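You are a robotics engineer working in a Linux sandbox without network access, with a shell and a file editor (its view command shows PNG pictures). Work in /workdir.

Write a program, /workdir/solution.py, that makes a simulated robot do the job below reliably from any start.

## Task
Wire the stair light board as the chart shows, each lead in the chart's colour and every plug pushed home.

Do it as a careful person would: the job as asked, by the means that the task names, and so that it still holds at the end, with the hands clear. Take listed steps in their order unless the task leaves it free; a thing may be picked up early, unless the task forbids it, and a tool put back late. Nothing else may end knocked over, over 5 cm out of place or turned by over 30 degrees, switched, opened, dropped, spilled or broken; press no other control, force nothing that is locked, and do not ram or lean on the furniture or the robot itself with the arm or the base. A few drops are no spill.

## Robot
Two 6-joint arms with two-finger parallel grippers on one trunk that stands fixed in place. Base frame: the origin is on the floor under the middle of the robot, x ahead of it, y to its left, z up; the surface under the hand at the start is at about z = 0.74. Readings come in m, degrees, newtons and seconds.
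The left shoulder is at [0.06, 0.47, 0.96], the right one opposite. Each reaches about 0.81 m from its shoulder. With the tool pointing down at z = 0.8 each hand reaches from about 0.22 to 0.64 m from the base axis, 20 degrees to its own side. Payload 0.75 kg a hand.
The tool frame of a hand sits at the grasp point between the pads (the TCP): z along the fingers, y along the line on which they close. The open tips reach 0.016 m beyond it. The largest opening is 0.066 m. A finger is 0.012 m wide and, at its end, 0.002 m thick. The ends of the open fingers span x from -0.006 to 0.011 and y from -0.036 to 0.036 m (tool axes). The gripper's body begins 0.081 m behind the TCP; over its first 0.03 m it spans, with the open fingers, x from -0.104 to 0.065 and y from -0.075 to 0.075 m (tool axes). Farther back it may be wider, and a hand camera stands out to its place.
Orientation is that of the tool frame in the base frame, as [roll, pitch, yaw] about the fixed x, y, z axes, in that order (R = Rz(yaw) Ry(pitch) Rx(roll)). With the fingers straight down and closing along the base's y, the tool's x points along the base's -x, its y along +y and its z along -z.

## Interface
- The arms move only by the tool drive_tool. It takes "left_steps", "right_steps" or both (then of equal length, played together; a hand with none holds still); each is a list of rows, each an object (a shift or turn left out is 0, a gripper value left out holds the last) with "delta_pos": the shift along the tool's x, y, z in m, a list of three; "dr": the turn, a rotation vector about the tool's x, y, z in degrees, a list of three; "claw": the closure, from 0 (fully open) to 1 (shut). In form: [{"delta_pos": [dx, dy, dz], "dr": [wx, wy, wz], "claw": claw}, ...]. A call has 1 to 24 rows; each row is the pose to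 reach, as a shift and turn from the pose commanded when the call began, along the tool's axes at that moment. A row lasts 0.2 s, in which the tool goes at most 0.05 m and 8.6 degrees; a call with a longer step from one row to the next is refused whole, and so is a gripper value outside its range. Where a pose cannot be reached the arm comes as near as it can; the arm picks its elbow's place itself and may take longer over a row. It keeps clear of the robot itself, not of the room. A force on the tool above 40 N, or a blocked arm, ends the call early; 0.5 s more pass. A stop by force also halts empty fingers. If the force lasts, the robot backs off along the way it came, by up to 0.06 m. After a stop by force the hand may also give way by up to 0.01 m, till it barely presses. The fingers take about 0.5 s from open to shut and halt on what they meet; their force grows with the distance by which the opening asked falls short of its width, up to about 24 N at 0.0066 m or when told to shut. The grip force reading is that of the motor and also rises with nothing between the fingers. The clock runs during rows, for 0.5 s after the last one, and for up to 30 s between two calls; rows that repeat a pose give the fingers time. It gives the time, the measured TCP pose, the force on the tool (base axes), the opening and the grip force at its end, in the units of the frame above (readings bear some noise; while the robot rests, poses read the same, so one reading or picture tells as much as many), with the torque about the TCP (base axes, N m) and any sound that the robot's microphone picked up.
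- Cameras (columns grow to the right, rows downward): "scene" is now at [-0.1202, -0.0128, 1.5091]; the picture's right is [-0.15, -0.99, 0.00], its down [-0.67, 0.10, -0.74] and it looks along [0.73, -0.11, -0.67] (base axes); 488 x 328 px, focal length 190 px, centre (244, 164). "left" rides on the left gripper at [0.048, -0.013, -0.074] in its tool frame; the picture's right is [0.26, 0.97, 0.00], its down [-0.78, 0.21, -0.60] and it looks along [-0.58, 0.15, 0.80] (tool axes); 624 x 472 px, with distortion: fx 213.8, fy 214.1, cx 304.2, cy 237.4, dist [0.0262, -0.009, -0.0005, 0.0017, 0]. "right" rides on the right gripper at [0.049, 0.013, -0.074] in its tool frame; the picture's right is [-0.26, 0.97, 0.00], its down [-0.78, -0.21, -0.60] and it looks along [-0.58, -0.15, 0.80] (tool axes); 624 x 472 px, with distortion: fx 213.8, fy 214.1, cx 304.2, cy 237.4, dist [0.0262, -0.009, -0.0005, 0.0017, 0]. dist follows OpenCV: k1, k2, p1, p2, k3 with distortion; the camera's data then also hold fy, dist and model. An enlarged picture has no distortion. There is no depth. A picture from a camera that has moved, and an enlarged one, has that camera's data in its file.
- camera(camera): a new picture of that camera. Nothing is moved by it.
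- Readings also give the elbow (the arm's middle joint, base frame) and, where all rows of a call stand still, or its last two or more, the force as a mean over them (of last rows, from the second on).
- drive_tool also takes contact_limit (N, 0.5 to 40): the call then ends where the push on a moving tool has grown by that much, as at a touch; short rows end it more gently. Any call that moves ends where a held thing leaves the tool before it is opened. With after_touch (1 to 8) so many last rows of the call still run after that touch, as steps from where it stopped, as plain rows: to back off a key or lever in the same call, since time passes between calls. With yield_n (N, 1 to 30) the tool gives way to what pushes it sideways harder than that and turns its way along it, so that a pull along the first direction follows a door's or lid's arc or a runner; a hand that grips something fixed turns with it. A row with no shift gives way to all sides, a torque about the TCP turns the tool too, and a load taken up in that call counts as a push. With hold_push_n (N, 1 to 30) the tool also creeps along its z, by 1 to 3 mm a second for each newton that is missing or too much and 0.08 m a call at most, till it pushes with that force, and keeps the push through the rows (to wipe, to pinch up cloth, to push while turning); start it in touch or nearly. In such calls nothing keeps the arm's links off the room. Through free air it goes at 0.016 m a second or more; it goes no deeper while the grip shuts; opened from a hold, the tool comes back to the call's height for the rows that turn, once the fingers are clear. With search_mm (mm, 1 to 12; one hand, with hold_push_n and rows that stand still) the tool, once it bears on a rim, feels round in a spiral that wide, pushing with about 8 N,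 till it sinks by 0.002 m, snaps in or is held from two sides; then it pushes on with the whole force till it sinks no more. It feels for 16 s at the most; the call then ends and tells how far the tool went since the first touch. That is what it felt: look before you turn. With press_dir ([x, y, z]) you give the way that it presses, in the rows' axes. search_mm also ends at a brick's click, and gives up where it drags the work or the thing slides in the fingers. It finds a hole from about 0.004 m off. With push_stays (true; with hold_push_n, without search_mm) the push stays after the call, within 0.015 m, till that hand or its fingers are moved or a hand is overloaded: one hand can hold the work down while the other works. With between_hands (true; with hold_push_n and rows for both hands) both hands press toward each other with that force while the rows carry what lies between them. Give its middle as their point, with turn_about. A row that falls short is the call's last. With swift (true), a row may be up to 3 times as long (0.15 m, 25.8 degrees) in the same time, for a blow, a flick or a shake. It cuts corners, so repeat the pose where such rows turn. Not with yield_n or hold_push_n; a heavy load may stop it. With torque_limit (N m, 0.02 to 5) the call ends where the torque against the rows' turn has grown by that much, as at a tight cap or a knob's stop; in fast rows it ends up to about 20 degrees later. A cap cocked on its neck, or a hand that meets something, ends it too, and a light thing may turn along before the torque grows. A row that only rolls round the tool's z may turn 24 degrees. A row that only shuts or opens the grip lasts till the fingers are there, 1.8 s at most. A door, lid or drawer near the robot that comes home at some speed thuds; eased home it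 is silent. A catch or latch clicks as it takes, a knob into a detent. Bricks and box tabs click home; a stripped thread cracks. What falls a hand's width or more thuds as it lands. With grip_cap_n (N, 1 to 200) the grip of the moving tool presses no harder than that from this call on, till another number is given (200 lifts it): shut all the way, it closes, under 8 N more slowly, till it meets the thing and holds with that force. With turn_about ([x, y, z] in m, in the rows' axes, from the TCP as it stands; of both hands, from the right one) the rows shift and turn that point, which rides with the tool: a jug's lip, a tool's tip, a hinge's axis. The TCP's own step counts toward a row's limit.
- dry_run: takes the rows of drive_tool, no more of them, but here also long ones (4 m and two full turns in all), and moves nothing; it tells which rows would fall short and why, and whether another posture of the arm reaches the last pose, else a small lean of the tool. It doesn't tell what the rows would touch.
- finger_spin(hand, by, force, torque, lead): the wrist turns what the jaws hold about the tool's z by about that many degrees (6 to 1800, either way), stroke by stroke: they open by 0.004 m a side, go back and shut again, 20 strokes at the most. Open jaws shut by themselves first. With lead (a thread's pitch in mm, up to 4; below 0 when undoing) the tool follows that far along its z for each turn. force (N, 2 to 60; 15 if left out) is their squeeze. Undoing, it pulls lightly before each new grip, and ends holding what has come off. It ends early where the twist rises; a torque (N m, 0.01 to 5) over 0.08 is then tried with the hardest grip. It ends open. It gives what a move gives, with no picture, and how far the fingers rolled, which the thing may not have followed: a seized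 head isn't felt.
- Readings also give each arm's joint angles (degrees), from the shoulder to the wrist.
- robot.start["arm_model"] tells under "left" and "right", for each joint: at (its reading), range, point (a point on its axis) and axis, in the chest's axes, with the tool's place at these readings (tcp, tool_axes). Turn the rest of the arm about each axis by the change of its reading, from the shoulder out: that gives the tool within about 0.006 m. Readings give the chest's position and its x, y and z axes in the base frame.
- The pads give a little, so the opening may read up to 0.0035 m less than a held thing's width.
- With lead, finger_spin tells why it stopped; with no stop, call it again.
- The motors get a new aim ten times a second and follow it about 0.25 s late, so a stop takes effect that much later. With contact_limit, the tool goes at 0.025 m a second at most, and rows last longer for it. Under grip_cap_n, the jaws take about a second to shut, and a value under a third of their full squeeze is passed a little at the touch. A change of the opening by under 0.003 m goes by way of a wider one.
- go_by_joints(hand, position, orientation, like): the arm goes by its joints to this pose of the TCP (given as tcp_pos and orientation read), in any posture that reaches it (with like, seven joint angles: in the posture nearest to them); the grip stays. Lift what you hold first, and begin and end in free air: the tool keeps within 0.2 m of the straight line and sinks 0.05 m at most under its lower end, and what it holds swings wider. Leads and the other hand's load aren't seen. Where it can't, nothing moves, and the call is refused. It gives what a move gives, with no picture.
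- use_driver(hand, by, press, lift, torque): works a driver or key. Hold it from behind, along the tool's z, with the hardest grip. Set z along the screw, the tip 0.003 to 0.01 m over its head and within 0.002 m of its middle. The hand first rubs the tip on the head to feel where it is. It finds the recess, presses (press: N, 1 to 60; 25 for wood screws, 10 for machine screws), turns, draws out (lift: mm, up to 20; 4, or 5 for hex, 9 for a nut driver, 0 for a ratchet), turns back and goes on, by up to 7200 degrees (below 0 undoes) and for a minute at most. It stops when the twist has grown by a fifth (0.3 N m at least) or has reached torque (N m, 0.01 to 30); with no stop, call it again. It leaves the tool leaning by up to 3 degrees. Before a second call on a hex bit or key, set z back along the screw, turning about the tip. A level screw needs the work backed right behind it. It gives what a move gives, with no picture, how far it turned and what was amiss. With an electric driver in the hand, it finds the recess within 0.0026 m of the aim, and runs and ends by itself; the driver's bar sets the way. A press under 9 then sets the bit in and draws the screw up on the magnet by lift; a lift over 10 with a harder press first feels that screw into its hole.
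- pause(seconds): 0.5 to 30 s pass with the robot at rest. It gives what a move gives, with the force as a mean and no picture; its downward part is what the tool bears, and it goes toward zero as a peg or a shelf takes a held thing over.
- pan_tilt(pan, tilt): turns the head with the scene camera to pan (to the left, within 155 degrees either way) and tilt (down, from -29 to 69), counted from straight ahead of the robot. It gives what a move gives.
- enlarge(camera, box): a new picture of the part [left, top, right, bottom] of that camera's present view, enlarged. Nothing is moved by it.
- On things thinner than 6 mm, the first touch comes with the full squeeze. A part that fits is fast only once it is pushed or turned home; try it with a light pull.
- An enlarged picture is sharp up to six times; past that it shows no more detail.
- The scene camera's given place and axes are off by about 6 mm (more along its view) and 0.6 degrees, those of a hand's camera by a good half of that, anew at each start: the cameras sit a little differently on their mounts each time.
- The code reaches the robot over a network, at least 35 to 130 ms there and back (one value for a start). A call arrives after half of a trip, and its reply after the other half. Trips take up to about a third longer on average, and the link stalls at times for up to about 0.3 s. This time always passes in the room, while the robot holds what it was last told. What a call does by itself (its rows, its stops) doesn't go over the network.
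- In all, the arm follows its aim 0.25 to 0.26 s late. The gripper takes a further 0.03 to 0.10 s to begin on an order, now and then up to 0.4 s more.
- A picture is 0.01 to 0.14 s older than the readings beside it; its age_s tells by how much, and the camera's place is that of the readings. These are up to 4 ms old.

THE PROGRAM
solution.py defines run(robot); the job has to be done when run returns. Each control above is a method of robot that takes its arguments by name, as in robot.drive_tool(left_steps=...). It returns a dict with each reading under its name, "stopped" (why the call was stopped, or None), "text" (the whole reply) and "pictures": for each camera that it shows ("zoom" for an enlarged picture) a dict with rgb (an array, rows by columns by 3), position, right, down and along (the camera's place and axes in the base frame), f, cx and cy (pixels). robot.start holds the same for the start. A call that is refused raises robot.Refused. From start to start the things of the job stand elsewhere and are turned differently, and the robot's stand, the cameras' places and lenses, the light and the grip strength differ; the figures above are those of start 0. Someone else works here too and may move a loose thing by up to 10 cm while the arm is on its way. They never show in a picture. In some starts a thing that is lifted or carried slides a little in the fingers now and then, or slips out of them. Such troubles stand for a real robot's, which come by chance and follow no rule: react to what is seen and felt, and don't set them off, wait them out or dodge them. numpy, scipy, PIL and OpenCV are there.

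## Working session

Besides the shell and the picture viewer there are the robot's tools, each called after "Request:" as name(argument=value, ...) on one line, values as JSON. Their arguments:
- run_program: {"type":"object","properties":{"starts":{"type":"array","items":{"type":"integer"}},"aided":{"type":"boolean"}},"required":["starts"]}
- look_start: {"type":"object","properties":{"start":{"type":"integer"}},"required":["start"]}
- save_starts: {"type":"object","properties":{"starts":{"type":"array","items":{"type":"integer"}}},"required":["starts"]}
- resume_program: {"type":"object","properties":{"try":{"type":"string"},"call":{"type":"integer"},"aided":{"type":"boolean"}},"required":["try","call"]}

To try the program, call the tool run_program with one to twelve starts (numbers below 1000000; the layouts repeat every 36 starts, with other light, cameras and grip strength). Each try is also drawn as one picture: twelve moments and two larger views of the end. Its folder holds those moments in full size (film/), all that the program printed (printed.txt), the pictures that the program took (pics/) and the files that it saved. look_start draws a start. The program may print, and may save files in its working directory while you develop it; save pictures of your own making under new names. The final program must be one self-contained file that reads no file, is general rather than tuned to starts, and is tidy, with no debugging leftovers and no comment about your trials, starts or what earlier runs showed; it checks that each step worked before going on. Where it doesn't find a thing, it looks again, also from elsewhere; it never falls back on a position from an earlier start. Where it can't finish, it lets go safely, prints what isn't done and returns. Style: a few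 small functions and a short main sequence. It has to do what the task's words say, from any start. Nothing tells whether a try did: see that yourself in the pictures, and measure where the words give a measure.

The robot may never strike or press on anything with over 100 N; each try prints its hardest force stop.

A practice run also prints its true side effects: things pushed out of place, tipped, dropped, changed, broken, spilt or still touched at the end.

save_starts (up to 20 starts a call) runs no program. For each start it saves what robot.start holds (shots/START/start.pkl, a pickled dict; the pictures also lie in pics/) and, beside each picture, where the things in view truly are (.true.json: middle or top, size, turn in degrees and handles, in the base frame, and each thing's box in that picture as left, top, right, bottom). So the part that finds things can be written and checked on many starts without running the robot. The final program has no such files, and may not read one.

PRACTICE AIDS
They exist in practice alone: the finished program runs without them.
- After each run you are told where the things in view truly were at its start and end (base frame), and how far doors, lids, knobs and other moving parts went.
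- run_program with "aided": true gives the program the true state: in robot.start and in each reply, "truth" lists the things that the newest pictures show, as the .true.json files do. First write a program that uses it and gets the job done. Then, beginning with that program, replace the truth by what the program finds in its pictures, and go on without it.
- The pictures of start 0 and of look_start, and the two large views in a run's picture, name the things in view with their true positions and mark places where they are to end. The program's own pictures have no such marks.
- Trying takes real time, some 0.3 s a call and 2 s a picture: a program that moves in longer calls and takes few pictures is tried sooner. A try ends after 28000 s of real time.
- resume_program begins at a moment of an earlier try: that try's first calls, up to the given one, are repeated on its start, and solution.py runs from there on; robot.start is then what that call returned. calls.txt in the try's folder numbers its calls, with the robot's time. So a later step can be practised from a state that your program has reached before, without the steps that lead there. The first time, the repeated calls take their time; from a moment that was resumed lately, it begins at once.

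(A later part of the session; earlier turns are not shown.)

```bash
cd /workdir && cat src/a_head.py src/c_arm.py src/z_dev.py
```

```text
"""Wire the stair light board as its chart shows.

The hands and cameras are first calibrated on the board's sockets. Then each plug is picked up,
tipped in the fingers until it can stand upright under a slanting hand, lined up with its socket
by the hand's camera and pushed home.
"""
import copy
import itertools
from contextlib import suppress
from typing import NamedTuple

import cv2
import numpy as np
from scipy import ndimage
from scipy.optimize import least_squares
from scipy.spatial.transform import Rotation

UP = np.array([0.0, 0.0, 1.0])
HANDS, COLOURS = ('left', 'right'), ('red', 'yellow', 'blue')
TABLE_Z, BOARD_Z = 0.74, 0.776

# The board in its own frame: x to its right, y to its back, z up from the middle of its face.
BOARD_HALF = np.array([0.18, 0.12])
DISC_RADIUS = 0.0086
SOCKETS = {name: np.array([u, v, 0]) / 1000 for name, (u, v) in {
    'downstairs 1': (-58, 92), 'upstairs 1': (58, 92),
    'downstairs 2': (-58, 44), 'upstairs 2': (58, 44),
    'downstairs COM': (-130, 22), 'upstairs COM': (130, 22),
    'fuse OUT': (-150, -45), 'lamp L': (150, -45),
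    'fuse IN': (-95, -88), 'lamp N': (95, -88),
    'supply L': (-22, -88), 'supply N': (22, -88)}.items()}
SOCKET_POINTS = np.array(list(SOCKETS.values()))

# A plug: a round body with the pin at its front and the cable at its back.
RADIUS, BODY, PIN = 0.006, 0.030, 0.014
BODY_PROFILE = ((0.015, 0.0049), (0.014, 0.006), (-0.0141, 0.006), (-0.015, 0.0051))


class Trouble(Exception):
    """A step did not work."""


# ---------------------------------------------------------------- geometry

def unit(v):
    return v / np.linalg.norm(v, axis=-1, keepdims=True)


def turn(vector):
    return Rotation.from_rotvec(vector).as_matrix()


def turn_of(matrix):
    return Rotation.from_matrix(matrix).as_rotvec()


def about(axis, angle):
    c, s = np.cos(angle), np.sin(angle)
    i, j = (axis + 1) % 3, (axis + 2) % 3
    matrix = np.eye(3)
    matrix[i, i], matrix[i, j], matrix[j, i], matrix[j, j] = c, -s, s, c
    return matrix


def frame(position, axes):
    pose = np.eye(4)
    pose[:3, :3], pose[:3, 3] = axes, position
    return pose


def nudge(six):
    return frame(six[:3], turn(six[3:]))


def apply(pose, points):
    return points @ pose[:3, :3].T + pose[:3, 3]


def shifted(pose, shift):
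    return frame(pose[:3, 3] + shift, pose[:3, :3])


def level(azimuth):
    return np.array([np.cos(azimuth), np.sin(azimuth), 0.0])


def azimuth_of(vector):
    return np.arctan2(vector[1], vector[0])


def wrapped(angle):
    return (angle + np.pi) % (2 * np.pi) - np.pi


def angle_between(a, b):
    return np.arccos(np.clip(unit(a) @ unit(b), -1, 1))


def square_to(direction):
    """Two unit vectors at right angles to the direction and to each other."""
    first = unit(np.cross(direction, np.eye(3)[np.argmin(np.abs(direction))]))
    return np.array([first, np.cross(direction, first)])


inv = np.linalg.inv
norm = np.linalg.norm


# ---------------------------------------------------------------- kinematics

SHOULDER = np.array([0.06, -0.47, 0.96])
UPPER_ARM, UPPER_BEND, FOREARM, HAND_LENGTH = 0.30594, np.radians(11.31), 0.3, 0.1998
JOINT_LOW = np.radians([-170, -100, 20, -170, -100, -174])
JOINT_HIGH = np.radians([170, 68, 170, 170, 122, 174])
TOOL_AXES = about(1, np.pi / 2)
MIRROR = {'right': np.diag([1.0, 1, 1, 1]), 'left': np.diag([1.0, -1, 1, 1])}


def forward(hand, q):
    """The tool's pose at these joint angles."""
    fore = about(2, q[0]) @ about(1, q[1] + q[2] - np.pi / 2)
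    elbow = SHOULDER + UPPER_ARM * about(2, q[0]) @ about(1, q[1] + UPPER_BEND)[:, 2]
    axes = fore @ about(0, q[3]) @ about(1, q[4]) @ about(0, q[5]) @ TOOL_AXES
    pose = frame(elbow + FOREARM * fore[:, 0] + HAND_LENGTH * axes[:, 2], axes)
    return MIRROR[hand] @ pose @ MIRROR[hand]


def inverse(hand, pose):
    """The joint angles for this pose, the elbow up; beyond reach, those of the straight arm."""
    pose = MIRROR[hand] @ pose @ MIRROR[hand]
    wrist = pose[:3, 3] - HAND_LENGTH * pose[:3, 2] - SHOULDER
    span = np.clip(norm(wrist), 0.05, UPPER_ARM + FOREARM - 1e-6)
    pan, dip = np.arctan2(wrist[1], wrist[0]), np.arctan2(norm(wrist[:2]), wrist[2])
    upper = dip - np.arccos((span ** 2 + UPPER_ARM ** 2 - FOREARM ** 2) / (2 * span * UPPER_ARM))
    fore = dip + np.arccos((span ** 2 + FOREARM ** 2 - UPPER_ARM ** 2) / (2 * span * FOREARM))
    w = (about(2, pan) @ about(1, fore - np.pi / 2)).T @ pose[:3, :3] @ TOOL_AXES.T
    roll = np.arctan2(np.copysign(1, -w[2, 0]) * w[1, 0], abs(w[2, 0]))
    w = about(0, -roll) @ w
    return np.array([pan, upper - UPPER_BEND, fore - upper + UPPER_BEND,
                     roll, np.arctan2(-w[2, 0], w[0, 0]), np.arctan2(-w[1, 2], w[1, 1])])


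def leeway(q):
    """How far, in degrees, the joints are from their limits and from the straight elbow."""
    return np.degrees(min((q - JOINT_LOW).min(), (JOINT_HIGH - q).min()))


def gap_to(pose, axes, point, place, weight):
    """What is missing, in place and in turn, for a point of the tool to be at a place and the tool to have these axes."""
    return np.r_[place - apply(pose, point), weight * turn_of(axes @ pose[:3, :3].T)]


def joint_step(hand, q, now, axes, point, place):
    """The small change of the joints that brings a point of the tool to a place and the tool to these axes."""
    here = forward(hand, q)
    nearby = [forward(hand, q + 1e-5 * change) for change in np.eye(6)]
    slopes = np.array([gap_to(here, pose[:3, :3], point, apply(pose, point), 0.08) for pose in nearby]) / 1e-5
    return np.linalg.solve(slopes @ slopes.T + 4e-5 * np.eye(6), slopes @ gap_to(now, axes, point, place, 0.08))


def joints_near(hand, seed, axes, point, place):
    """Joint angles near to the seed that put a point of the tool at a place, with about these axes."""
    def misfit(q):
        return np.r_[gap_to(forward(hand, q), axes, point, place, 0.03), 0.015 * (q[3] - seed[3])]

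    return least_squares(misfit, np.clip(seed, JOINT_LOW + 0.01, JOINT_HIGH - 0.01), bounds=(JOINT_LOW, JOINT_HIGH)).x

# ---------------------------------------------------------------- the arms

class Rig:
    """The robot with its latest readings."""

    def __init__(self, robot):
        self.robot, self.readings = robot, dict(robot.start)
        self.lenses = dict(robot.start['pictures'])
        self.arms = {hand: Arm(self, hand) for hand in HANDS}
        self.scene_mount = np.eye(4)
        self.snapped = False

    def call(self, name, **arguments):
        try:
            reply = getattr(self.robot, name)(**arguments)
        except self.robot.Refused as refusal:
            raise Trouble(f'{name} was refused: {refusal}') from None
        self.readings.update(reply)
        self.snapped |= 'snap' in str(reply.get('heard'))
        return reply

    def enlarge(self, camera, pose, points, margin):
        """An enlarged picture round some points, for a camera that is about at this pose."""
        lens = self.lenses[camera]
        size = np.array(lens['rgb'].shape[1::-1])
        local = apply(inv(pose), np.atleast_2d(points))
        depth = np.maximum(local[:, 2:], 0.03)
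        pixels = lens['f'] * local[:, :2] / depth + [lens['cx'], lens['cy']]
        low, high = (pixels - lens['f'] * margin / depth).min(0), (pixels + lens['f'] * margin / depth).max(0)
        low, high = np.clip(low, 0, size), np.clip(high, 0, size)
        half = size / 2 * np.clip(((high - low) / size).max(), 1 / 6, 1)
        middle = np.clip((low + high) / 2, half, size - half)
        box = np.round(np.r_[middle - half, middle + half]).astype(int).tolist()
        return self.call('enlarge', camera=camera, box=box)['pictures']['zoom']

    def overview(self, points, margin):
        picture = self.enlarge('scene', camera_pose(self.lenses['scene']) @ self.scene_mount, points, margin)
        return View(picture, camera_pose(picture) @ self.scene_mount)


class Arm:
    """One arm. Poses are true ones: the readings put right by the joint offsets and the camera's seat."""

    # How far a joint gives for each newton metre.
    GIVE = np.radians(0.21)

    def __init__(self, rig, hand):
        self.rig, self.hand = rig, hand
        self.offsets, self.mount = np.zeros(6), np.eye(4)
        self.camera = inv(self.read_pose()) @ camera_pose(rig.lenses[hand])
        self.command = self.read_joints()
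        self.held, self.freshly_held = None, False

    def reading(self, name):
        return self.rig.readings[f'{self.hand}_{name}']

    def read_pose(self):
        return frame(self.reading('tcp_pos'),
                     Rotation.from_euler('xyz', self.reading('orientation'), degrees=True).as_matrix())

    def read_joints(self):
        return np.radians(np.delete(self.reading('joint angles'), 2))

    def joints(self):
        return self.read_joints() + self.offsets

    def lag(self, q, rising):
        """How far the joints stay above their command, from weight and friction, as their angles rise or fall."""
        reach = norm((forward(self.hand, q)[:3, 3] - shoulder(self.hand))[:2])
        return np.radians(np.where(rising, [-0.12, 0.45, -0.08, 0, 0, 0], [0.12, 0.1 + 3.1 * reach, 0.48, 0, 0, 0]))

    def correction(self, q, offsets):
        return forward(self.hand, q + offsets) @ inv(forward(self.hand, q))

    def pose(self):
        return self.correction(self.read_joints(), self.offsets) @ self.read_pose()

    def look(self, points, margin):
        picture = self.rig.enlarge(self.hand, self.pose() @ self.camera @ self.mount, points, margin)
        return View(picture, self.correction(self.read_joints(), self.offsets) @ camera_pose(picture) @ self.mount)

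    def pose_in(self, view):
        return view.pose @ inv(self.camera @ self.mount)

    def move(self, name, command, **arguments):
        """Make a call that moves the arm to this command."""
        reply = self.rig.call(name, **arguments)
        self.command = command
        if reply['stopped'] or 'out of reach' in reply['text']:
            self.command = self.read_joints()
            raise Trouble(reply['stopped'] or f'the {self.hand} hand fell short of its aim')

    def swing(self, q):
        """Go through free air by the joints, the way being left to the robot."""
        aim = forward(self.hand, q - self.offsets)
        self.move('go_by_joints', q - self.offsets, hand=self.hand, position=aim[:3, 3].tolist(),
                  orientation=Rotation.from_matrix(aim[:3, :3]).as_euler('xyz', degrees=True).tolist(),
                  like=np.insert(np.degrees(q - self.offsets), 2, 0).tolist())

    def drive(self, commands, pace):
        """Pass through these joint commands, by at most `pace` metres a row."""
        rows = [self.command]
        for command in commands:
            change = command - rows[-1]
            poses = [forward(self.hand, rows[-1] + part * change) for part in np.linspace(0, 1, 9)]
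            steps = [inv(a) @ b for a, b in zip(poses, poses[1:])]
            count = 8 * max(max(norm(s[:3, 3]) / pace, norm(turn_of(s[:3, :3])) / 0.13) for s in steps)
            rows += list(np.linspace(rows[-1], command, int(count) + 2)[1:])
        for first in range(1, len(rows), 24):
            start = inv(forward(self.hand, self.command))
            steps = [start @ forward(self.hand, row) for row in rows[first:first + 24]]
            self.move('drive_tool', rows[first + len(steps) - 1], **{f'{self.hand}_steps': [
                {'delta_pos': s[:3, 3].tolist(), 'dr': np.degrees(turn_of(s[:3, :3])).tolist()} for s in steps]})

    def travel(self, path, pace=0.035):
        """Pass through these joint angles, the joints' lag allowed for."""
        changes = np.diff([self.joints(), *path], axis=0)
        self.drive([q - self.offsets - self.lag(q, change > 0) for q, change in zip(path, changes)], pace)

    def steer(self, axes, point, place, touching=False):
        """One correcting step for a point of the tool; in touch, the arm is left to rise by itself."""
        change = joint_step(self.hand, self.joints(), self.pose(), axes, point, place)
        slack = self.read_joints() - self.command - self.lag(self.joints(), change > 0)
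        taken_up = np.array([1, change[1] > 0 or not touching, 1, 0, 0, 0]) * (np.abs(change) > 0.0008)
        self.drive([self.command + change + slack * taken_up * (slack * change > 0)], 0.012)

    def bear(self, axes, point, place, force):
        """Step toward a place and bear straight down with this force there, or pull straight up."""
        q = self.joints()
        change = joint_step(self.hand, q, self.pose(), axes, point, place)
        heights = np.array([apply(forward(self.hand, q + 1e-5 * step), point)[2] for step in np.eye(6)])
        levers = (heights - apply(forward(self.hand, q), point)[2]) / 1e-5
        self.drive([self.read_joints() + change - self.lag(q, change > 0) - force * levers * self.GIVE], 0.025)

    def settle(self, axes, point, place, across, upward):
        """Steer till the point is within these distances of its place."""
        for _ in range(4):
            if norm((apply(self.pose(), point) - place) / [across, across, upward]) > 1:
                self.steer(axes, point, place)

    def relax(self):
        """Take back a push."""
        q = self.read_joints()
        self.drive([q - (self.lag(q, True) + self.lag(q, False)) / 2], 0.02)

    def grip(self, width, force=200):
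        self.rig.call('drive_tool', **{f'{self.hand}_steps': [{'claw': 1 - width / 0.066}]}, grip_cap_n=force)


def hand_pose(position, azimuth, lean):
    """The hand leaning so that its fingers point toward the azimuth, the camera on the underside.

    With a lean below zero they point the other way and the camera is on top.
    """
    return frame(position, about(2, azimuth) @ about(1, np.pi - lean))


def shoulder(hand):
    return apply(MIRROR[hand], SHOULDER)


def bearing(hand, point):
    return azimuth_of(point - shoulder(hand))


# Out of the way and out of the overview, with the hand's camera on the board.
PARKED = inverse('right', hand_pose([0.3, -0.43, 1.1], 1.1, 0.85))


# ---------------------------------------------------------------- calibration

def flat_on_table(plane, view, z):
    """The level pose at this height that looks, in the picture, like the given one."""
    origin, along = view.on_level(view.project(apply(plane, np.array([[0, 0, 0], [0.1, 0, 0]]))), z)
    return frame(origin, about(2, azimuth_of(along - origin)))


def find_board(rig):
    for tilt in (50, 42, 58):
        rig.call('pan_tilt', pan=0, tilt=tilt)
        rig.lenses['scene'] = rig.call('camera', camera='scene')['pictures']['scene']
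        middle = frame([0.45, 0, BOARD_Z], about(2, -np.pi / 2))
        view = rig.overview(middle[:3, 3], 0.24)
        sight = sight_sockets(view, middle, dark_discs, 0.3, range(-40, 41, 3))
        if sight and len(sight[1]) >= 9:
            return flat_on_table(sight[0], view, BOARD_Z)
    raise Trouble('the board was not found')


def survey_poses(arm, board):
    """Poses of many kinds from which the hand's camera sees the board's sockets."""
    middle = board[:3, 3]
    side = 1 if arm.hand == 'left' else -1
    for swing, lean, roll in ((0, 15, 0), (35, 35, 0), (-35, 30, -60), (0, 30, -150), (0, 10, -90),
                              (0, 10, 80), (10, 35, 140), (0, -10, 0)):
        pose = hand_pose([0, 0, 0], bearing(arm.hand, middle) + side * np.radians(swing), np.radians(lean))
        pose = pose @ nudge([0, 0, 0, 0, 0, side * np.radians(roll)])
        sight = pose[:3, :3] @ unit(np.array([-0.2, 0, 1]))
        eye = middle + sight * 0.19 / sight[2]
        for back in np.arange(0, 0.2, 0.02):
            pose[:3, 3] = eye - pose[:3, :3] @ arm.camera[:3, 3] - back * level(bearing(arm.hand, middle))
            q = inverse(arm.hand, pose)
            if leeway(q) > 3 and abs(q[4]) > 0.3 and pose[0, 3] < middle[0] + 0.06:
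                yield q
                break


def calibrate(rig, board):
    """Fit the joint offsets, the cameras' seats and the board's place to pictures of the sockets."""
    shots = []
    for arm in rig.arms.values():
        for q in (*survey_poses(arm, board), PARKED):
            with suppress(Trouble):
                arm.swing(q)
            view = arm.look(apply(board, SOCKET_POINTS), 0.03)
            sight = sight_sockets(view, board, dark_discs, 0.06)
            if sight:
                shots.append((arm, arm.read_joints(), view, *sight[1:]))
    view = rig.overview(apply(board, SOCKET_POINTS), 0.03)
    sight = sight_sockets(view, board, dark_discs, 0.03)
    if not sight or any(sum(shot[0] is arm for shot in shots) < 4 for arm in rig.arms.values()):
        raise Trouble('too few pictures showed the sockets')
    shots.append((None, None, view, *sight[1:]))
    per_arm = [0.035] * 6 + [0.004] * 3 + [0.006] * 3
    spread = np.array([0.03, 0.03, 0.001, 0.05] + [0.007] * 3 + [0.012] * 3 + per_arm * 2)

    def unpack(x):
        x = x * spread
        return (board @ nudge([*x[:3], 0, 0, x[3]]), nudge(x[4:10]),
                {hand: (part[:6], nudge(part[6:])) for hand, part in zip(HANDS, (x[10:22], x[22:]))})

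    def misfit(x):
        place, scene_mount, parts = unpack(x)
        rows = [0.5 * x]
        for arm, q, view, points, pixels in shots:
            pose = (arm.correction(q, parts[arm.hand][0]) @ view.pose @ parts[arm.hand][1] if arm
                    else view.pose @ scene_mount)
            rows.append((view.project(apply(place, points), pose) - pixels).ravel() * (1 if arm else 3))
        return np.concatenate(rows)

    fit = least_squares(misfit, np.zeros(len(spread)), loss='soft_l1')
    board, rig.scene_mount, parts = unpack(fit.x)
    for hand, arm in rig.arms.items():
        arm.offsets, arm.mount = parts[hand]
    note('calibrated', len(shots), np.std(fit.fun[len(spread):]), board[:3, 3], np.degrees(np.arctan2(board[1, 0], board[0, 0])), {h: (np.degrees(a.offsets).round(2), (1000 * a.mount[:3, 3]).round(1)) for h, a in rig.arms.items()})
    return board

# ---------------------------------------------------------------- DEV ONLY
import pickle, time, base64, zlib, traceback
np.set_printoptions(precision=4, suppress=True, linewidth=220)
LOG, NOTES, VIEWS, SNAPS, WALL = [], [], [], {}, []
def note(*a): NOTES.append(f'[{len(LOG)}] ' + ' '.join(map(str, a)))
def mm(v): return np.round(1000 * np.asarray(v), 1)
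def told(h): return '%s th %.0f piv %s' % (mm(h.middle), np.degrees(np.arctan2(h.way[0], h.way[2])), mm([(h.middle - PAD) @ h.way, np.cross(h.way, h.middle - PAD)[1]]))
def told_plan(sc, p):
    if not p.pick: return 'NONE'
    s = '%.1f %s %s th%.0f g%.0f (%.1f)' % (p.cost, p.pick.hand, p.plug.middle.round(3), np.degrees(p.pick.angle), np.degrees(np.arccos(min(1, -p.pick.across[2]))), p.pick.cost)
    if p.seat: s += ' -> %s b%.0f sw%.0f (%.1f)' % (p.socket, np.degrees(p.seat.angle), np.degrees(wrapped(azimuth_of(p.seat.across) - bearing(p.seat.hand, sc.socket(p.socket)))), p.seat.cost)
    return s + ('' if p.trail is None else ' L%s' % (apply(inv(sc.board), sc.socket(p.socket) + 0.115 * p.trail)[:2] * 1000).round())
def truth_gap(rig, plug):
    T = [t for t in rig.readings.get('truth') or [] if 'plug' in t['name']]
    if not T: return ''
    c = plug.middle + 0.0025 * plug.way
    t = min(T, key=lambda t: norm(t['centre'] - c))
    return 'TRUE d%s z%.3f tilt %s/%.0f' % (mm(c - t['centre']).round(), t['centre'][2], t['tilt'], np.degrees(angle_between(plug.way, -UP)))
def hang(arm, scene, plan):
    out = []
    for k in range(1):
        pad = apply(arm.pose(), PAD); B = np.array([plan.seat.across, np.cross(UP, plan.seat.across), UP])
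        out.append([mm(B @ (t['centre'] - pad)).round() for t in arm.rig.readings.get('truth') or [] if 'plug' in t['name'] and t['centre'][2] > 0.83 and norm(t['centre'] - pad) > 0.04])
    mate = sorted(scene.lying([c for c, p in scene.loose if norm(p.middle - plan.plug.middle) < 0.03][0]), key=lambda p: norm(p.middle - plan.plug.middle))[:2][-1] if not stands(plan.plug) else plan.plug
    return out, 'mate side', mm(np.cross(plan.plug.way, mate.middle - plan.plug.middle)[2]), 'trail', np.degrees(wrapped(azimuth_of(plan.trail) - azimuth_of(plan.seat.across))).round()
_call = Rig.call
def _logged(self, name, **k):
    t = time.time(); r = _call(self, name, **k); WALL.append((t, time.time()))
    LOG.append((name, k, {a: b for a, b in r.items() if a not in ('pictures',)}, {h: a.command.copy() for h, a in getattr(self, 'arms', {}).items()}))
    if r.get('stopped'): note('STOPPED', r['stopped'][:200])
    if r.get('heard'): note('HEARD', r['heard'])
    return r
Rig.call = _logged
_vinit = View.__init__
def _vlog(self, picture, pose):
    _vinit(self, picture, pose); self.n = len(LOG); VIEWS.append(self)
View.__init__ = _vlog
def plain(x):
    if isinstance(x, tuple): return (type(x).__name__, [plain(y) for y in x])
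    if isinstance(x, list): return [plain(y) for y in x]
    if isinstance(x, dict): return {(tuple(k) if isinstance(k, tuple) else k): plain(v) for k, v in x.items()}
    return x
def rich(x):
    if isinstance(x, tuple): return tuple(map(rich, x[1])) if x[0] == 'tuple' else globals()[x[0]](*map(rich, x[1]))
    if isinstance(x, list): return [rich(y) for y in x]
    if isinstance(x, dict): return {k: rich(v) for k, v in x.items()}
    return x
def snap(rig, scene):
    if SNAPS: dump()
    if sum('TROUBLE' in n for n in NOTES) >= MAXTROUBLE or len(LOG) > MAXCALLS: raise SystemError('dev limit')
    state = dict(mount=rig.scene_mount, lenses={c: {k: (v if k != 'rgb' else v.shape) for k, v in p.items()} for c, p in rig.lenses.items()},
                 arms={h: {k: v for k, v in a.__dict__.items() if k != 'rig'} for h, a in rig.arms.items()}, scene=scene.__dict__)
    SNAPS[len(LOG)] = pickle.dumps(plain(state)); note('snap', len(scene.loose), 'loose', len(scene.standing), 'standing', len(scene.home), 'home', 't', rig.readings['time_s'])
def unsnap(robot, data):
    state = rich(pickle.loads(data))
    rig = Rig.__new__(Rig); rig.robot = robot; rig.readings = dict(robot.start); rig.scene_mount = state['mount']; rig.snapped = False
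    rig.lenses = {c: dict(p, rgb=np.zeros(p['rgb'], np.uint8)) for c, p in state['lenses'].items()}
    rig.arms = {}
    for h, d in state['arms'].items():
        a = rig.arms[h] = Arm.__new__(Arm); a.__dict__.update(d); a.rig = rig
    scene = Scene.__new__(Scene); scene.__dict__.update(state['scene'])
    return rig, scene
def dump():
    pickle.dump(WALL, open('wall.pkl', 'wb')); pickle.dump(LOG, open('log.pkl', 'wb')); pickle.dump(SNAPS, open('snaps.pkl', 'wb')); open('notes.txt', 'w').write('\n'.join(NOTES) + '\n')
    pickle.dump([(v.n, cv2.imencode('.jpg', v.rgb, [cv2.IMWRITE_JPEG_QUALITY, 96, cv2.IMWRITE_JPEG_SAMPLING_FACTOR, cv2.IMWRITE_JPEG_SAMPLING_FACTOR_444])[1], v.pose, v.f, v.centre) for v in VIEWS], open('views.pkl', 'wb'))
_run = run
def run(robot):
    t = time.time()
    try: _run(robot)
    except Exception: note('CRASH', traceback.format_exc()); print(traceback.format_exc()[-400:])
    finally: dump(); print(sum('TROUBLE' in n for n in NOTES), 'troubles', len(LOG), 'calls', round(time.time() - t), 's')
```

```bash
cd /workdir && cat src/b_vision.py src/d_scene.py
```

```text
# ---------------------------------------------------------------- pictures

class View:
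    """A picture without distortion and the pose of the camera that took it."""

    def __init__(self, picture, pose):
        self.rgb, self.pose = picture['rgb'], pose
        self.f, self.centre = picture['f'], np.array([picture['cx'], picture['cy']]) - 0.5

    def project(self, points, pose=None):
        local = apply(inv(self.pose if pose is None else pose), points)
        return self.f * local[..., :2] / np.maximum(local[..., 2:], 1e-4) + self.centre

    def ray(self, pixels):
        flat = (pixels - self.centre) / self.f
        return np.concatenate([flat, np.ones_like(flat[..., :1])], -1) @ self.pose[:3, :3].T

    def on_level(self, pixels, z):
        ray = self.ray(pixels)
        return self.pose[:3, 3] + ray * (z - self.pose[2, 3]) / ray[..., 2:]

    def pixel_size(self, point):
        return apply(inv(self.pose), point)[2] / self.f

    def shows(self, pixels):
        return np.all((pixels > 1) & (pixels < np.array(self.rgb.shape[1::-1]) - 2), axis=-1)

    def sample(self, pixels, image=None):
        pixels = np.clip(pixels, -9, 9999).astype(np.float32)
        return cv2.remap(self.rgb if image is None else image, pixels, None, cv2.INTER_LINEAR)

    def flatten(self, plane, half, step):
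        """The picture laid onto the x-y plane of a frame, and the place of each pixel in it."""
        x, y = np.meshgrid(np.arange(-half[0], half[0], step), np.arange(-half[1], half[1], step))
        places = np.dstack([x, y, np.zeros_like(x)])
        return self.sample(self.project(apply(plane, places))), places


def camera_pose(picture):
    axes = np.array([picture['right'], picture['down'], picture['along']]).T
    return frame(picture['position'], turn(turn_of(axes)))


def disc(diameter):
    size = max(1, int(diameter) | 1)
    return cv2.getStructuringElement(cv2.MORPH_ELLIPSE, (size, size))


def colour_mask(rgb, colour):
    r, g, b = np.moveaxis(rgb.astype(np.float32), -1, 0)
    if colour == 'red':
        mask = (r > 1.5 * np.maximum(g, b) + 15) & (g < 1.6 * b + 20)
    elif colour == 'yellow':
        mask = (np.minimum(r, g) > 1.55 * b + 15) & (g > 0.6 * r) & (r > 0.85 * g)
    else:
        mask = (b > 1.3 * g + 6) & (b > 1.6 * r + 25)
    return mask.astype(np.uint8)


def colour_strength(rgb, colour):
    weights = {'red': (1, -0.5, -0.5), 'yellow': (0.5, 0.5, -1), 'blue': (-1, 0, 1)}[colour]
    return rgb.astype(np.float32) @ np.array(weights, np.float32)


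def tends_to(rgb, colour):
    """Where this one of the leads' colours is the nearest."""
    strengths = [colour_strength(rgb, other) / np.sqrt(2 if other == 'blue' else 1.5) for other in COLOURS]
    return np.argmax(strengths, axis=0) == COLOURS.index(colour)


def cable_mask(view, colour, near):
    """What has a lead's colour, thin lines that blend with their ground included, with a margin."""
    width = 0.008 / view.pixel_size(near)
    ridges = cv2.morphologyEx(colour_strength(view.rgb, colour), cv2.MORPH_TOPHAT, disc(width)) > 30
    return cv2.dilate(colour_mask(view.rgb, colour) | (ridges & tends_to(view.rgb, colour)), disc(width))


def find_edges(view, image, pixels, normals, reach, inside=None):
    """Where the image falls off most steeply along each normal, and how steeply."""
    steps = np.arange(-reach - 2, reach + 2.01, 0.5)
    line = pixels[:, None] + steps[None, :, None] * normals[:, None]
    profile = view.sample(line, image)
    fall = cv2.GaussianBlur(profile[:, :-2] - profile[:, 2:], (5, 1), 1.0)
    score = fall * np.exp(-0.5 * (steps[1:-1] / (reach + 1)) ** 2)
    if inside is not None:
        score = score * (view.sample(line - 2.5 * normals[:, None], inside)[:, 1:-1] > 0.5)
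    best = 1 + np.argmax(score[:, 1:-1], axis=1)
    rows = np.arange(len(best))
    a, b, c = fall[rows, best - 1], fall[rows, best], fall[rows, best + 1]
    offset = steps[best + 1] + 0.5 * np.clip(0.5 * (a - c) / np.minimum(a - 2 * b + c, -1e-3), -1, 1)
    found = pixels + offset[:, None] * normals
    return found, np.where(view.shows(found) & (score[rows, best] > 0), b, 0)


# ---------------------------------------------------------------- finding the board

def dark_discs(view, plane, half, step=0.0007):
    """The middles, in the plane's frame, of dark round spots about the size of a socket."""
    flat, places = view.flatten(plane, half, step)
    grey = flat.max(axis=2)
    white = cv2.morphologyEx(grey, cv2.MORPH_CLOSE, np.ones((int(0.03 / step),) * 2))
    dark = ((grey < 0.6 * white) & (white > 70)).astype(np.uint8)
    dark = cv2.morphologyEx(dark, cv2.MORPH_OPEN, disc(0.003 / step))
    spots = []
    for outline in cv2.findContours(dark, cv2.RETR_EXTERNAL, cv2.CHAIN_APPROX_NONE)[0]:
        area = cv2.contourArea(outline)
        if 0.55 < area * step ** 2 / (np.pi * DISC_RADIUS ** 2) < 1.6:
            middle, (short, long), _ = cv2.fitEllipse(outline)
            if short > 0.68 * long and abs(area / (np.pi / 4 * short * long) - 1) < 0.035:
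                spots.append(places[0, 0] + step * np.array([*middle, 0]))
    return np.array(spots).reshape(-1, 3)


def vivid(rgb):
    return (np.ptp(rgb, axis=-1) > 0.42 * rgb.max(axis=-1)).astype(np.uint8)


def coloured_dots(view, plane, half, step=0.0007):
    """The middles, in the plane's frame, of the dots with which the chart draws its plugs."""
    flat, places = view.flatten(plane, half, step)
    depth = step * cv2.distanceTransform(vivid(flat), cv2.DIST_L2, 5)
    peaks = (depth > 0.0052) & (depth > cv2.dilate(depth, disc(0.016 / step)) - 0.001)
    count, labels, _, middles = cv2.connectedComponentsWithStats(peaks.astype(np.uint8))
    return np.array([places[0, 0] + step * np.array([*middles[n], 0]) for n in range(1, count)
                     if depth[labels == n].max() < 0.0105]).reshape(-1, 3)


def match_sockets(spots, yaws, farthest):
    """The turn and shift of the socket pattern that fits the spots best."""
    best, most = np.eye(4), 0
    for yaw in np.radians(yaws):
        pattern = SOCKET_POINTS @ about(2, yaw).T
        shifts = (spots[:, None] - pattern).reshape(-1, 3)
        gaps = norm(spots[None, :, None] - pattern[None, None] - shifts[:, None, None], axis=-1)
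        scores = np.exp(-(gaps.min(axis=2) / 0.012) ** 2).sum(axis=1) - norm(shifts, axis=1)
        scores[norm(shifts, axis=1) > farthest] = 0
        if scores.size and scores.max() > most:
            best, most = frame(shifts[scores.argmax()], about(2, yaw)), scores.max()
    return best


def sight_sockets(view, plane, find_spots, farthest, yaws=(-5, 0, 5)):
    """The pose of the socket pattern as this picture shows it, the sockets seen and their pixels; or None."""
    plane = plane @ match_sockets(find_spots(view, plane, BOARD_HALF + farthest), yaws, farthest)
    for gate in (0.018, 0.008, 0.003):
        spots = find_spots(view, plane, BOARD_HALF + 0.01, 0.0005)
        gaps = norm(spots[:, None] - SOCKET_POINTS, axis=-1)
        near = gaps.min(axis=1) < gate
        if near.sum() < 5:
            return None
        points = SOCKET_POINTS[gaps.argmin(axis=1)[near]]
        pixels = view.project(apply(plane, spots[near]))

        def misfit(six):
            return np.r_[(view.project(apply(plane @ nudge(six), points)) - pixels).ravel(), six[3:]]

        fit = least_squares(misfit, np.zeros(6), loss='soft_l1')
        plane = plane @ nudge(fit.x)
    return (plane, points, pixels) if np.abs(fit.fun).max() < 1.5 else None


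# ---------------------------------------------------------------- finding plugs

class Plug(NamedTuple):
    """The middle of a plug's body and the way that its pin points."""
    middle: np.ndarray
    way: np.ndarray

    @property
    def tip(self):
        return self.middle + (BODY / 2 + PIN) * self.way

    def moved(self, pose):
        return Plug(apply(pose, self.middle), pose[:3, :3] @ self.way)

    def changed(self, five):
        return Plug(self.middle + five[:3], unit(self.way + five[3:] @ square_to(self.way)))


def stands(plug):
    return plug.way[2] < -0.93


def silhouette(view, plug):
    """Points on the outline of a plug, from its middle, and their outward normals in the picture."""
    side = unit(np.cross(plug.way, view.pose[:3, 3] - plug.middle))
    angles = np.linspace(0, 2 * np.pi, 60, endpoint=False)
    ring = np.outer(np.cos(angles), side) + np.outer(np.sin(angles), np.cross(plug.way, side))
    corners = np.concatenate([along * plug.way + radius * ring for along, radius in BODY_PROFILE])
    hull = cv2.convexHull(view.project(plug.middle + corners).astype(np.float32), returnPoints=False)[:, 0]
    corners = corners[np.r_[hull, hull[0]]]
    sides = np.diff(view.project(plug.middle + corners), axis=0)
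    lengths = norm(sides, axis=1) * np.where(np.abs(np.diff(corners @ plug.way)) > BODY / 2, 0.4, 1)
    stations = np.interp((np.arange(100) + 0.5) / 100 * lengths.sum(), np.r_[0, np.cumsum(lengths)],
                         np.arange(len(corners)))
    index = stations.astype(int)
    points = corners[index] + (stations - index)[:, None] * np.diff(corners, axis=0)[index]
    bare = np.abs(points @ side) > np.where(points @ plug.way > 0, 0.0024, 0.0042)
    points, tangents = points[bare], sides[index[bare]]
    for sign in (-1, 1):
        sleeve = np.linspace(-0.0185 * plug.way + sign * 0.0035 * side, -0.0245 * plug.way + sign * 0.00265 * side, 8)
        points = np.r_[points, sleeve]
        tangents = np.r_[tangents, np.gradient(view.project(plug.middle + sleeve), axis=0)]
    normals = unit(tangents)[:, ::-1] * [1, -1]
    outward = view.project(plug.middle + points) - view.project(plug.middle)
    return points, normals * np.sign(np.sum(normals * outward, axis=1))[:, None]


def fit_outline(view, image, inside, outline, guess, prior, slack):
    """Fit a round thing's outline to where the image falls off; also gives the share of it that fits."""
    thing = guess
    for reach in slack * np.array([1, 0.7, 0.4, 0.2, 0.1, 0.05]) / view.pixel_size(guess.middle):
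        points, normals = outline(thing)
        if len(points) < 5:
            return thing, 0.0
        found, fall = find_edges(view, image, view.project(thing.middle + points), normals, max(1.5, reach), inside)

        def misfit(five):
            new = thing.changed(five)
            moved = new.middle + points + np.cross(np.cross(thing.way, new.way), points)
            gaps = np.sum((view.project(moved) - found) * normals, axis=1)[fall > 3] / max(0.4, 0.2 * reach)
            return np.r_[np.sign(gaps) * np.sqrt(np.log1p(gaps ** 2)), prior(new), five * [30, 30, 30, 1, 1]]

        fit = least_squares(misfit, np.zeros(5), x_scale=[1e-3, 1e-3, 1e-3, 0.05, 0.05], max_nfev=12)
        thing = thing.changed(fit.x)
    return thing, np.sum(np.abs(fit.fun[:np.sum(fall > 3)]) < 1.4) / max(len(points), 30)


def fit_plug(view, colour, guess, prior, tool=None):
    """Fit a plug to the picture; with the tool's pose, allow for what the fingers hide and shade."""
    def outline(plug):
        points, normals = silhouette(view, plug)
        if tool is None:
            return points - 0.45 * view.pixel_size(plug.middle) * normals @ view.pose[:3, :2].T, normals
        local, eye = apply(inv(tool), plug.middle + points), apply(inv(tool), view.pose[:3, 3])
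        x, y, z = np.linspace(local, (local + eye) / 2, 20).T
        hidden = np.any((np.abs(y) > 0.0056) & (z < 0.017) & (np.abs(x - 0.0025) < 0.0113 - 0.13 * z), axis=1)
        return points[~hidden], normals[~hidden]

    if tool is None:
        image, inside = colour_strength(view.rgb, colour), colour_mask(view.rgb, colour)
    else:
        image = np.minimum(colour_strength(view.rgb, colour) * 180 / (view.rgb.max(axis=2) + np.float32(30)), 90)
        inside = image > 25
    return fit_outline(view, image, inside.astype(np.float32), outline, guess, prior, 0.004)


def fit_socket(view, guess, slack=0.005):
    """The middle of the socket's dark disc near the guess, and the share of its rim that was seen."""
    ring = DISC_RADIUS * np.array([level(angle) for angle in np.linspace(0, 2 * np.pi, 60, endpoint=False)])

    def outline(socket):
        pixels = view.project(socket.middle + ring)
        normals = unit(np.roll(pixels, 1, axis=0) - np.roll(pixels, -1, axis=0))[:, ::-1] * [1, -1]
        return ring, normals * np.sign(np.sum(normals * (pixels - pixels.mean(axis=0)), axis=1))[:, None]

    grey = view.rgb.max(axis=2).astype(np.float32)
    white = np.percentile(view.sample(view.project(guess + 2 * ring)[None], grey), 70)
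    socket, share = fit_outline(view, -np.minimum(grey, white), (grey < 0.5 * white).astype(np.float32), outline,
                                Plug(guess, UP), lambda s: [(s.middle[2] - guess[2]) / 0.0005, *s.way[:2] * 500], slack)
    return socket.middle, share

# ---------------------------------------------------------------- the chart

EASY_REACH = 0.36
CHART_CORNERS = np.array([[-0.203, -0.137, 0], [0.203, -0.137, 0], [0.203, 0.157, 0], [-0.203, 0.157, 0]])


class Wire(NamedTuple):
    colour: str
    ends: tuple


def trace_wires(view, chart):
    """The coloured lines of the chart, each with the sockets that it joins."""
    step = 0.0007
    flat, places = view.flatten(chart, BOARD_HALF, step)
    columns, rows = np.round((SOCKET_POINTS - places[0, 0])[:, :2] / step).astype(int).T
    wires = []
    for colour in COLOURS:
        drawn = cv2.morphologyEx(vivid(flat) * tends_to(flat, colour), cv2.MORPH_CLOSE, disc(0.006 / step))
        lines = cv2.connectedComponents(drawn)[1][rows, columns]
        wires += [Wire(colour, tuple(name for name, line in zip(SOCKETS, lines) if line == label))
                  for label in set(lines) - {0}]
    return wires


def urgency(board, wire):
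    """Wires at the board's sides can wait; of the others, those that are hard to reach go in first."""
    middle = np.mean([SOCKETS[end] for end in wire.ends], axis=0)
    return abs(middle[0]) < 0.1, abs(apply(board, middle)[0] - EASY_REACH)


def read_chart(rig, board):
    """The wires to be laid, in their order, and the corners of the chart's sheet."""
    for behind, margin in itertools.product((0.3, 0.36, 0.24), (0.26, 0.36)):
        middle = np.array([board[0, 3] + behind, board[1, 3], 0.88])
        view = rig.overview(middle, margin)
        for yaw in np.radians([-90, -80, -100, -70, -110]):
            sight = sight_sockets(view, frame(middle, about(2, yaw) @ about(0, 1.12)), coloured_dots, 0.22)
            wires = trace_wires(view, sight[0]) if sight else []
            if len(wires) == len(SOCKETS) // 2 and all(len(wire.ends) == 2 for wire in wires):
                eye = view.pose[:3, 3]
                rays = apply(sight[0], CHART_CORNERS) - eye
                wires.sort(key=lambda wire: urgency(board, wire), reverse=True)
                return wires, eye + rays * (TABLE_Z - eye[2]) / rays[:2, 2].mean()
    raise Trouble('the chart could not be read')


# ---------------------------------------------------------------- the table

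# What stands on the board: middle, half size and height, with room to spare over the rockers.
SWITCHES = [((x, 0.071), (0.026, 0.023), 0.006) for x in (-0.13, 0.13)]
ROCKERS = [((x, 0.071), (0.009, 0.015), 0.018) for x in (-0.13, 0.13)]
FUSE, LAMP = ((-0.142, -0.09), (0.023, 0.011), 0.012), ((0.146, -0.088), (0.019, 0.019), 0.018)
STAND_EDGE, STAND_Z = 0.19, 0.835
CELL, MAP_CORNER, MAP_CELLS = 0.002, np.array([-0.1, -0.9]), np.array([600, 900])


def box_corners(middle, half, height):
    return np.array(list(itertools.product(*[(m - h, m + h) for m, h in zip(middle, half)], (0, height))))


def cells(points):
    return np.clip(np.round((points[..., :2] - MAP_CORNER) / CELL).astype(np.int32), 0, MAP_CELLS - 1)


def height_map(solids):
    """The heights over the table of solids, each given by its points, a margin and its top."""
    heights = np.full(MAP_CELLS, TABLE_Z, np.float32)
    for points, margin, top in sorted(solids, key=lambda solid: solid[2]):
        hull = cv2.convexHull(np.ascontiguousarray(cells(np.array(points))[:, ::-1]))
        cv2.fillConvexPoly(heights, hull, float(top))
        cv2.polylines(heights, [hull], True, float(top), max(1, round(2 * margin / CELL)))
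    return heights


def height_at(heights, points):
    return heights[tuple(np.moveaxis(cells(points), -1, 0))]


def cable_map(points):
    """The heights of cables, given by points on them, with their loops filled in."""
    heights = np.full(MAP_CELLS, TABLE_Z, np.float32)
    np.maximum.at(heights, tuple(cells(points).T), points[:, 2])
    return cv2.morphologyEx(cv2.dilate(heights, disc(0.01 / CELL)), cv2.MORPH_CLOSE, disc(0.04 / CELL))


class Obstacles(NamedTuple):
    """Height maps: of what the hand must not touch, of what it had better keep away from, and of the cables."""
    hard: np.ndarray
    soft: np.ndarray
    cables: np.ndarray


class Scene:
    """What is known of the table: the board, the chart, the plugs in their sockets and the loose ones."""

    def __init__(self, board, wires, chart):
        self.board, self.face, self.wires, self.chart = board, None, wires, chart
        self.standing, self.home, self.loose = set(), set(), []
        self.cables = cable_map(np.zeros((0, 3)))
        self.strangers, self.trying, self.setbacks, self.layings = {}, (None, None), [], 0

    def without(self, plugs):
        """The scene as it will be when these loose plugs are gone."""
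        scene = copy.copy(self)
        scene.loose = [(colour, plug) for colour, plug in self.loose if not any(plug is gone for gone in plugs)]
        return scene

    def socket(self, name):
        return apply(self.board, SOCKETS[name])

    def seated(self, name):
        return Plug(self.socket(name) + BODY / 2 * UP, -UP)

    def anchor(self, wire):
        """The end of a wire that is already plugged in, if there is one."""
        return next((end for end in wire.ends if end in self.home), None)

    def lying(self, colour):
        return [plug for its_colour, plug in self.loose if its_colour == colour]

    def floor(self, point):
        """The height of what a plug would lie on at this point."""
        local = apply(inv(self.board), point)[:2]
        return max((self.board[2, 3] + height for middle, half, height in (((0, 0), BOARD_HALF, 0), *SWITCHES)
                    if np.all(np.abs(local - middle) < half)), default=TABLE_Z)

    def near_edge(self):
        """How near to the robot a plug may be laid: clear of the stand, and hardly before the board's front."""
        return max(STAND_EDGE + 0.07, self.board[0, 3] - BOARD_HALF[1] - 0.04)

    def obstacles(self, taken, also=()):
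        """What is in the way of a hand that takes this plug; the sockets named besides count as filled."""
        face = self.board[2, 3]
        hard = [(apply(self.board, box_corners((0, 0), BOARD_HALF, 0)), 0.001, face),
                (box_corners((STAND_EDGE - 0.2, 0), (0.2, 1), 0), 0.005, STAND_Z)]
        hard += [(apply(self.board, box_corners(*part)), 0.001, face + part[2])
                 for part in (*SWITCHES, *ROCKERS, FUSE, LAMP)]
        hard += [(edge, 0.025, edge[0][2] + 0.06) for edge in np.linspace(self.chart[:2], self.chart[:1:-1], 8)]
        filled = {name for name in (*self.standing, *also) if norm(self.seated(name).middle - taken.middle) > 0.011}
        hard += [([self.socket(name)] * 2, RADIUS + 0.002, face + 0.045) for name in filled]
        soft = [(points, margin + 0.01, top + 0.008 * (top > face)) for points, margin, top in hard]
        soft += [([self.socket(name)] * 2, 0.018, face + 0.085) for name in filled]
        for wire in self.wires:
            ends = [self.socket(end) for end in wire.ends if end in filled]
            if len(ends) == 1 and not stands(taken):
                soft += [([ends[0], ends[0] + part * (taken.middle - ends[0])], 0.008, face + height)
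                         for part, height in ((0.35, 0.085), (0.5, 0.06), (0.65, 0.035))]
        others = [plug for _, plug in self.loose if norm(plug.middle - taken.middle) > 0.011]
        lying = [([plug.middle - 0.018 * plug.way, plug.middle + 0.012 * plug.way], RADIUS, plug.middle[2] + RADIUS)
                 for plug in others]
        return Obstacles(height_map(hard + lying), height_map(soft + lying), self.cables)

    def lookalikes(self):
        """Coloured things that are no loose plugs, each by the points round it."""
        return ([self.chart] + [apply(self.board, box_corners(*part)) for part in (FUSE, LAMP)]
                + [self.socket(name) + box_corners((0, 0), (0.007, 0.007), 0.034) for name in self.standing])


def loose_plugs(view, scene, colour):
    """The plugs of a colour that lie in this picture: the thick parts of what has that colour."""
    mask = colour_mask(cv2.resize(view.rgb, None, fx=2, fy=2, interpolation=cv2.INTER_LINEAR), colour)
    for points in scene.lookalikes():
        if apply(inv(view.pose), points)[:, 2].min() > 0.02:
            cv2.fillConvexPoly(mask, cv2.convexHull(np.round(2 * view.project(points)).astype(np.int32)), 0)
    mask = cv2.morphologyEx(mask, cv2.MORPH_CLOSE, disc(3))
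    pixels = np.argwhere(mask)[:, ::-1]
    sizes = apply(inv(view.pose), view.on_level(pixels / 2 - 0.25, (TABLE_Z + BOARD_Z) / 2))[:, 2] / view.f / 2
    thick = np.zeros_like(mask)
    thick[mask > 0] = cv2.distanceTransform(mask, cv2.DIST_L2, 5)[mask > 0] * sizes > 0.0042
    count, labels = cv2.connectedComponents(thick)
    plugs = []
    for label in range(1, count):
        pixels = np.argwhere(labels == label)[:, ::-1] / 2 - 0.25
        floor = scene.floor(view.on_level(pixels.mean(axis=0), scene.board[2, 3] + RADIUS))
        points = view.on_level(pixels, floor + RADIUS)
        middle = points.mean(axis=0)
        way = np.linalg.eigh((points - middle).T @ (points - middle))[1][:, 2]
        ends = view.project(middle + np.array([-1, 1])[:, None, None] * np.linspace(0.019, 0.03, 12)[:, None] * way)
        if 0.012 < np.ptp(points @ way) < 0.04 and view.shows(ends).all():
            behind, before = view.sample(2 * ends + 0.5, mask).mean(axis=1)
            plugs.append(Plug(middle, way if behind >= before else -way))
    return plugs


def add_loose(view, scene):
    for colour in COLOURS:
        scene.loose += [(colour, plug) for plug in loose_plugs(view, scene, colour)
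                        if all(norm(known.middle - plug.middle) > 0.011 for known in scene.lying(colour))]


def face_picture(view, board, margin=0.0, step=0.001):
    """The board's face, or what lies at its place, as if seen from straight above."""
    return cv2.GaussianBlur(view.flatten(board, BOARD_HALF + margin, step)[0].max(axis=2), (0, 0), 0.0015 / step)


def follow_board(view, scene):
    """The board's pose, from where the picture shows its face."""
    board = scene.board
    for margin, yaws in ((0.12, range(-24, 25, 3)), (0.008, np.arange(-2, 2.1, 0.25))):
        matches = []
        for yaw in np.radians(yaws):
            turned = board @ nudge([0, 0, 0, 0, 0, yaw])
            scores = cv2.matchTemplate(face_picture(view, turned, margin), scene.face, cv2.TM_CCOEFF_NORMED)
            _, score, _, (column, row) = cv2.minMaxLoc(scores)
            matches.append((score, turned @ nudge([column / 1000 - margin, row / 1000 - margin, 0, 0, 0, 0])))
        score, board = max(matches, key=lambda match: match[0])
    moved = norm(apply(board, SOCKET_POINTS) - apply(scene.board, SOCKET_POINTS), axis=1).max()
    note('board', round(score, 2), mm(moved), 'MOVED' * bool(score > 0.4 and moved > 0.003))
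    return board if score > 0.4 and moved > 0.003 else scene.board


def look_round(rig, scene):
    """The room over the board as the head and the two parked hands see it."""
    corners = apply(scene.board, box_corners((0, 0), (0.25, 0.19), 0.14))
    return [rig.overview(corners, 0), *(arm.look(corners, 0) for arm in rig.arms.values())]


def find_cables(views, board):
    """Map the cables that arch over the board: they rise from it where all the views have the same colour."""
    points = apply(board, np.stack(np.mgrid[-0.25:0.25:0.003, -0.19:0.19:0.003, 0.024:0.14:0.003], -1))
    pixels = [view.project(points).reshape(len(points), -1, 2) for view in views]
    found = []
    for colour in COLOURS:
        filled = np.all([view.sample(at, cable_mask(view, colour, board[:3, 3])) for view, at in zip(views, pixels)], 0)
        parts = ndimage.label(filled.reshape(points.shape[:3]), np.ones((3, 3, 3)))[0]
        found.append(points[np.isin(parts, np.setdiff1d(parts[..., 0], 0))])
    return cable_map(np.concatenate(found))


def check_sockets(views, scene):
    """Note the sockets in which most of the views show a plug, and those over which they show the bare board."""
    for colour, ends in scene.wires:
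        for end in ends:
            body = scene.socket(end) + np.outer(np.linspace(0.008, 0.028, 12), UP)
            seen = np.concatenate([view.sample(view.project(body)[None]) for view in views])
            if np.median(colour_mask(seen, colour).mean(axis=1)) > 0.8:
                scene.standing.add(end)
            elif np.median(((seen.max(axis=2) > 90) > vivid(seen)).mean(axis=1)) > 0.5:
                scene.standing.discard(end)
    scene.home &= scene.standing


def survey(rig, scene):
    """Look the table over: has the board moved, do the plugs still stand, and where do loose ones lie?"""
    views = [rig.overview(box_corners((0.5, y), (0.27, 0.27), 0) + TABLE_Z * UP, 0.01)
             for y in scene.board[1, 3] + np.array([0, 0.44, -0.44])]
    if scene.face is None:
        scene.face = face_picture(views[0], scene.board)
    scene.board = follow_board(views[0], scene)
    around = look_round(rig, scene)
    check_sockets(around, scene)
    if all(len(scene.standing.intersection(wire.ends)) != 1 for wire in scene.wires):
        scene.cables = find_cables(around, scene.board)
    scene.loose = []
    for view in views:
        add_loose(view, scene)
```

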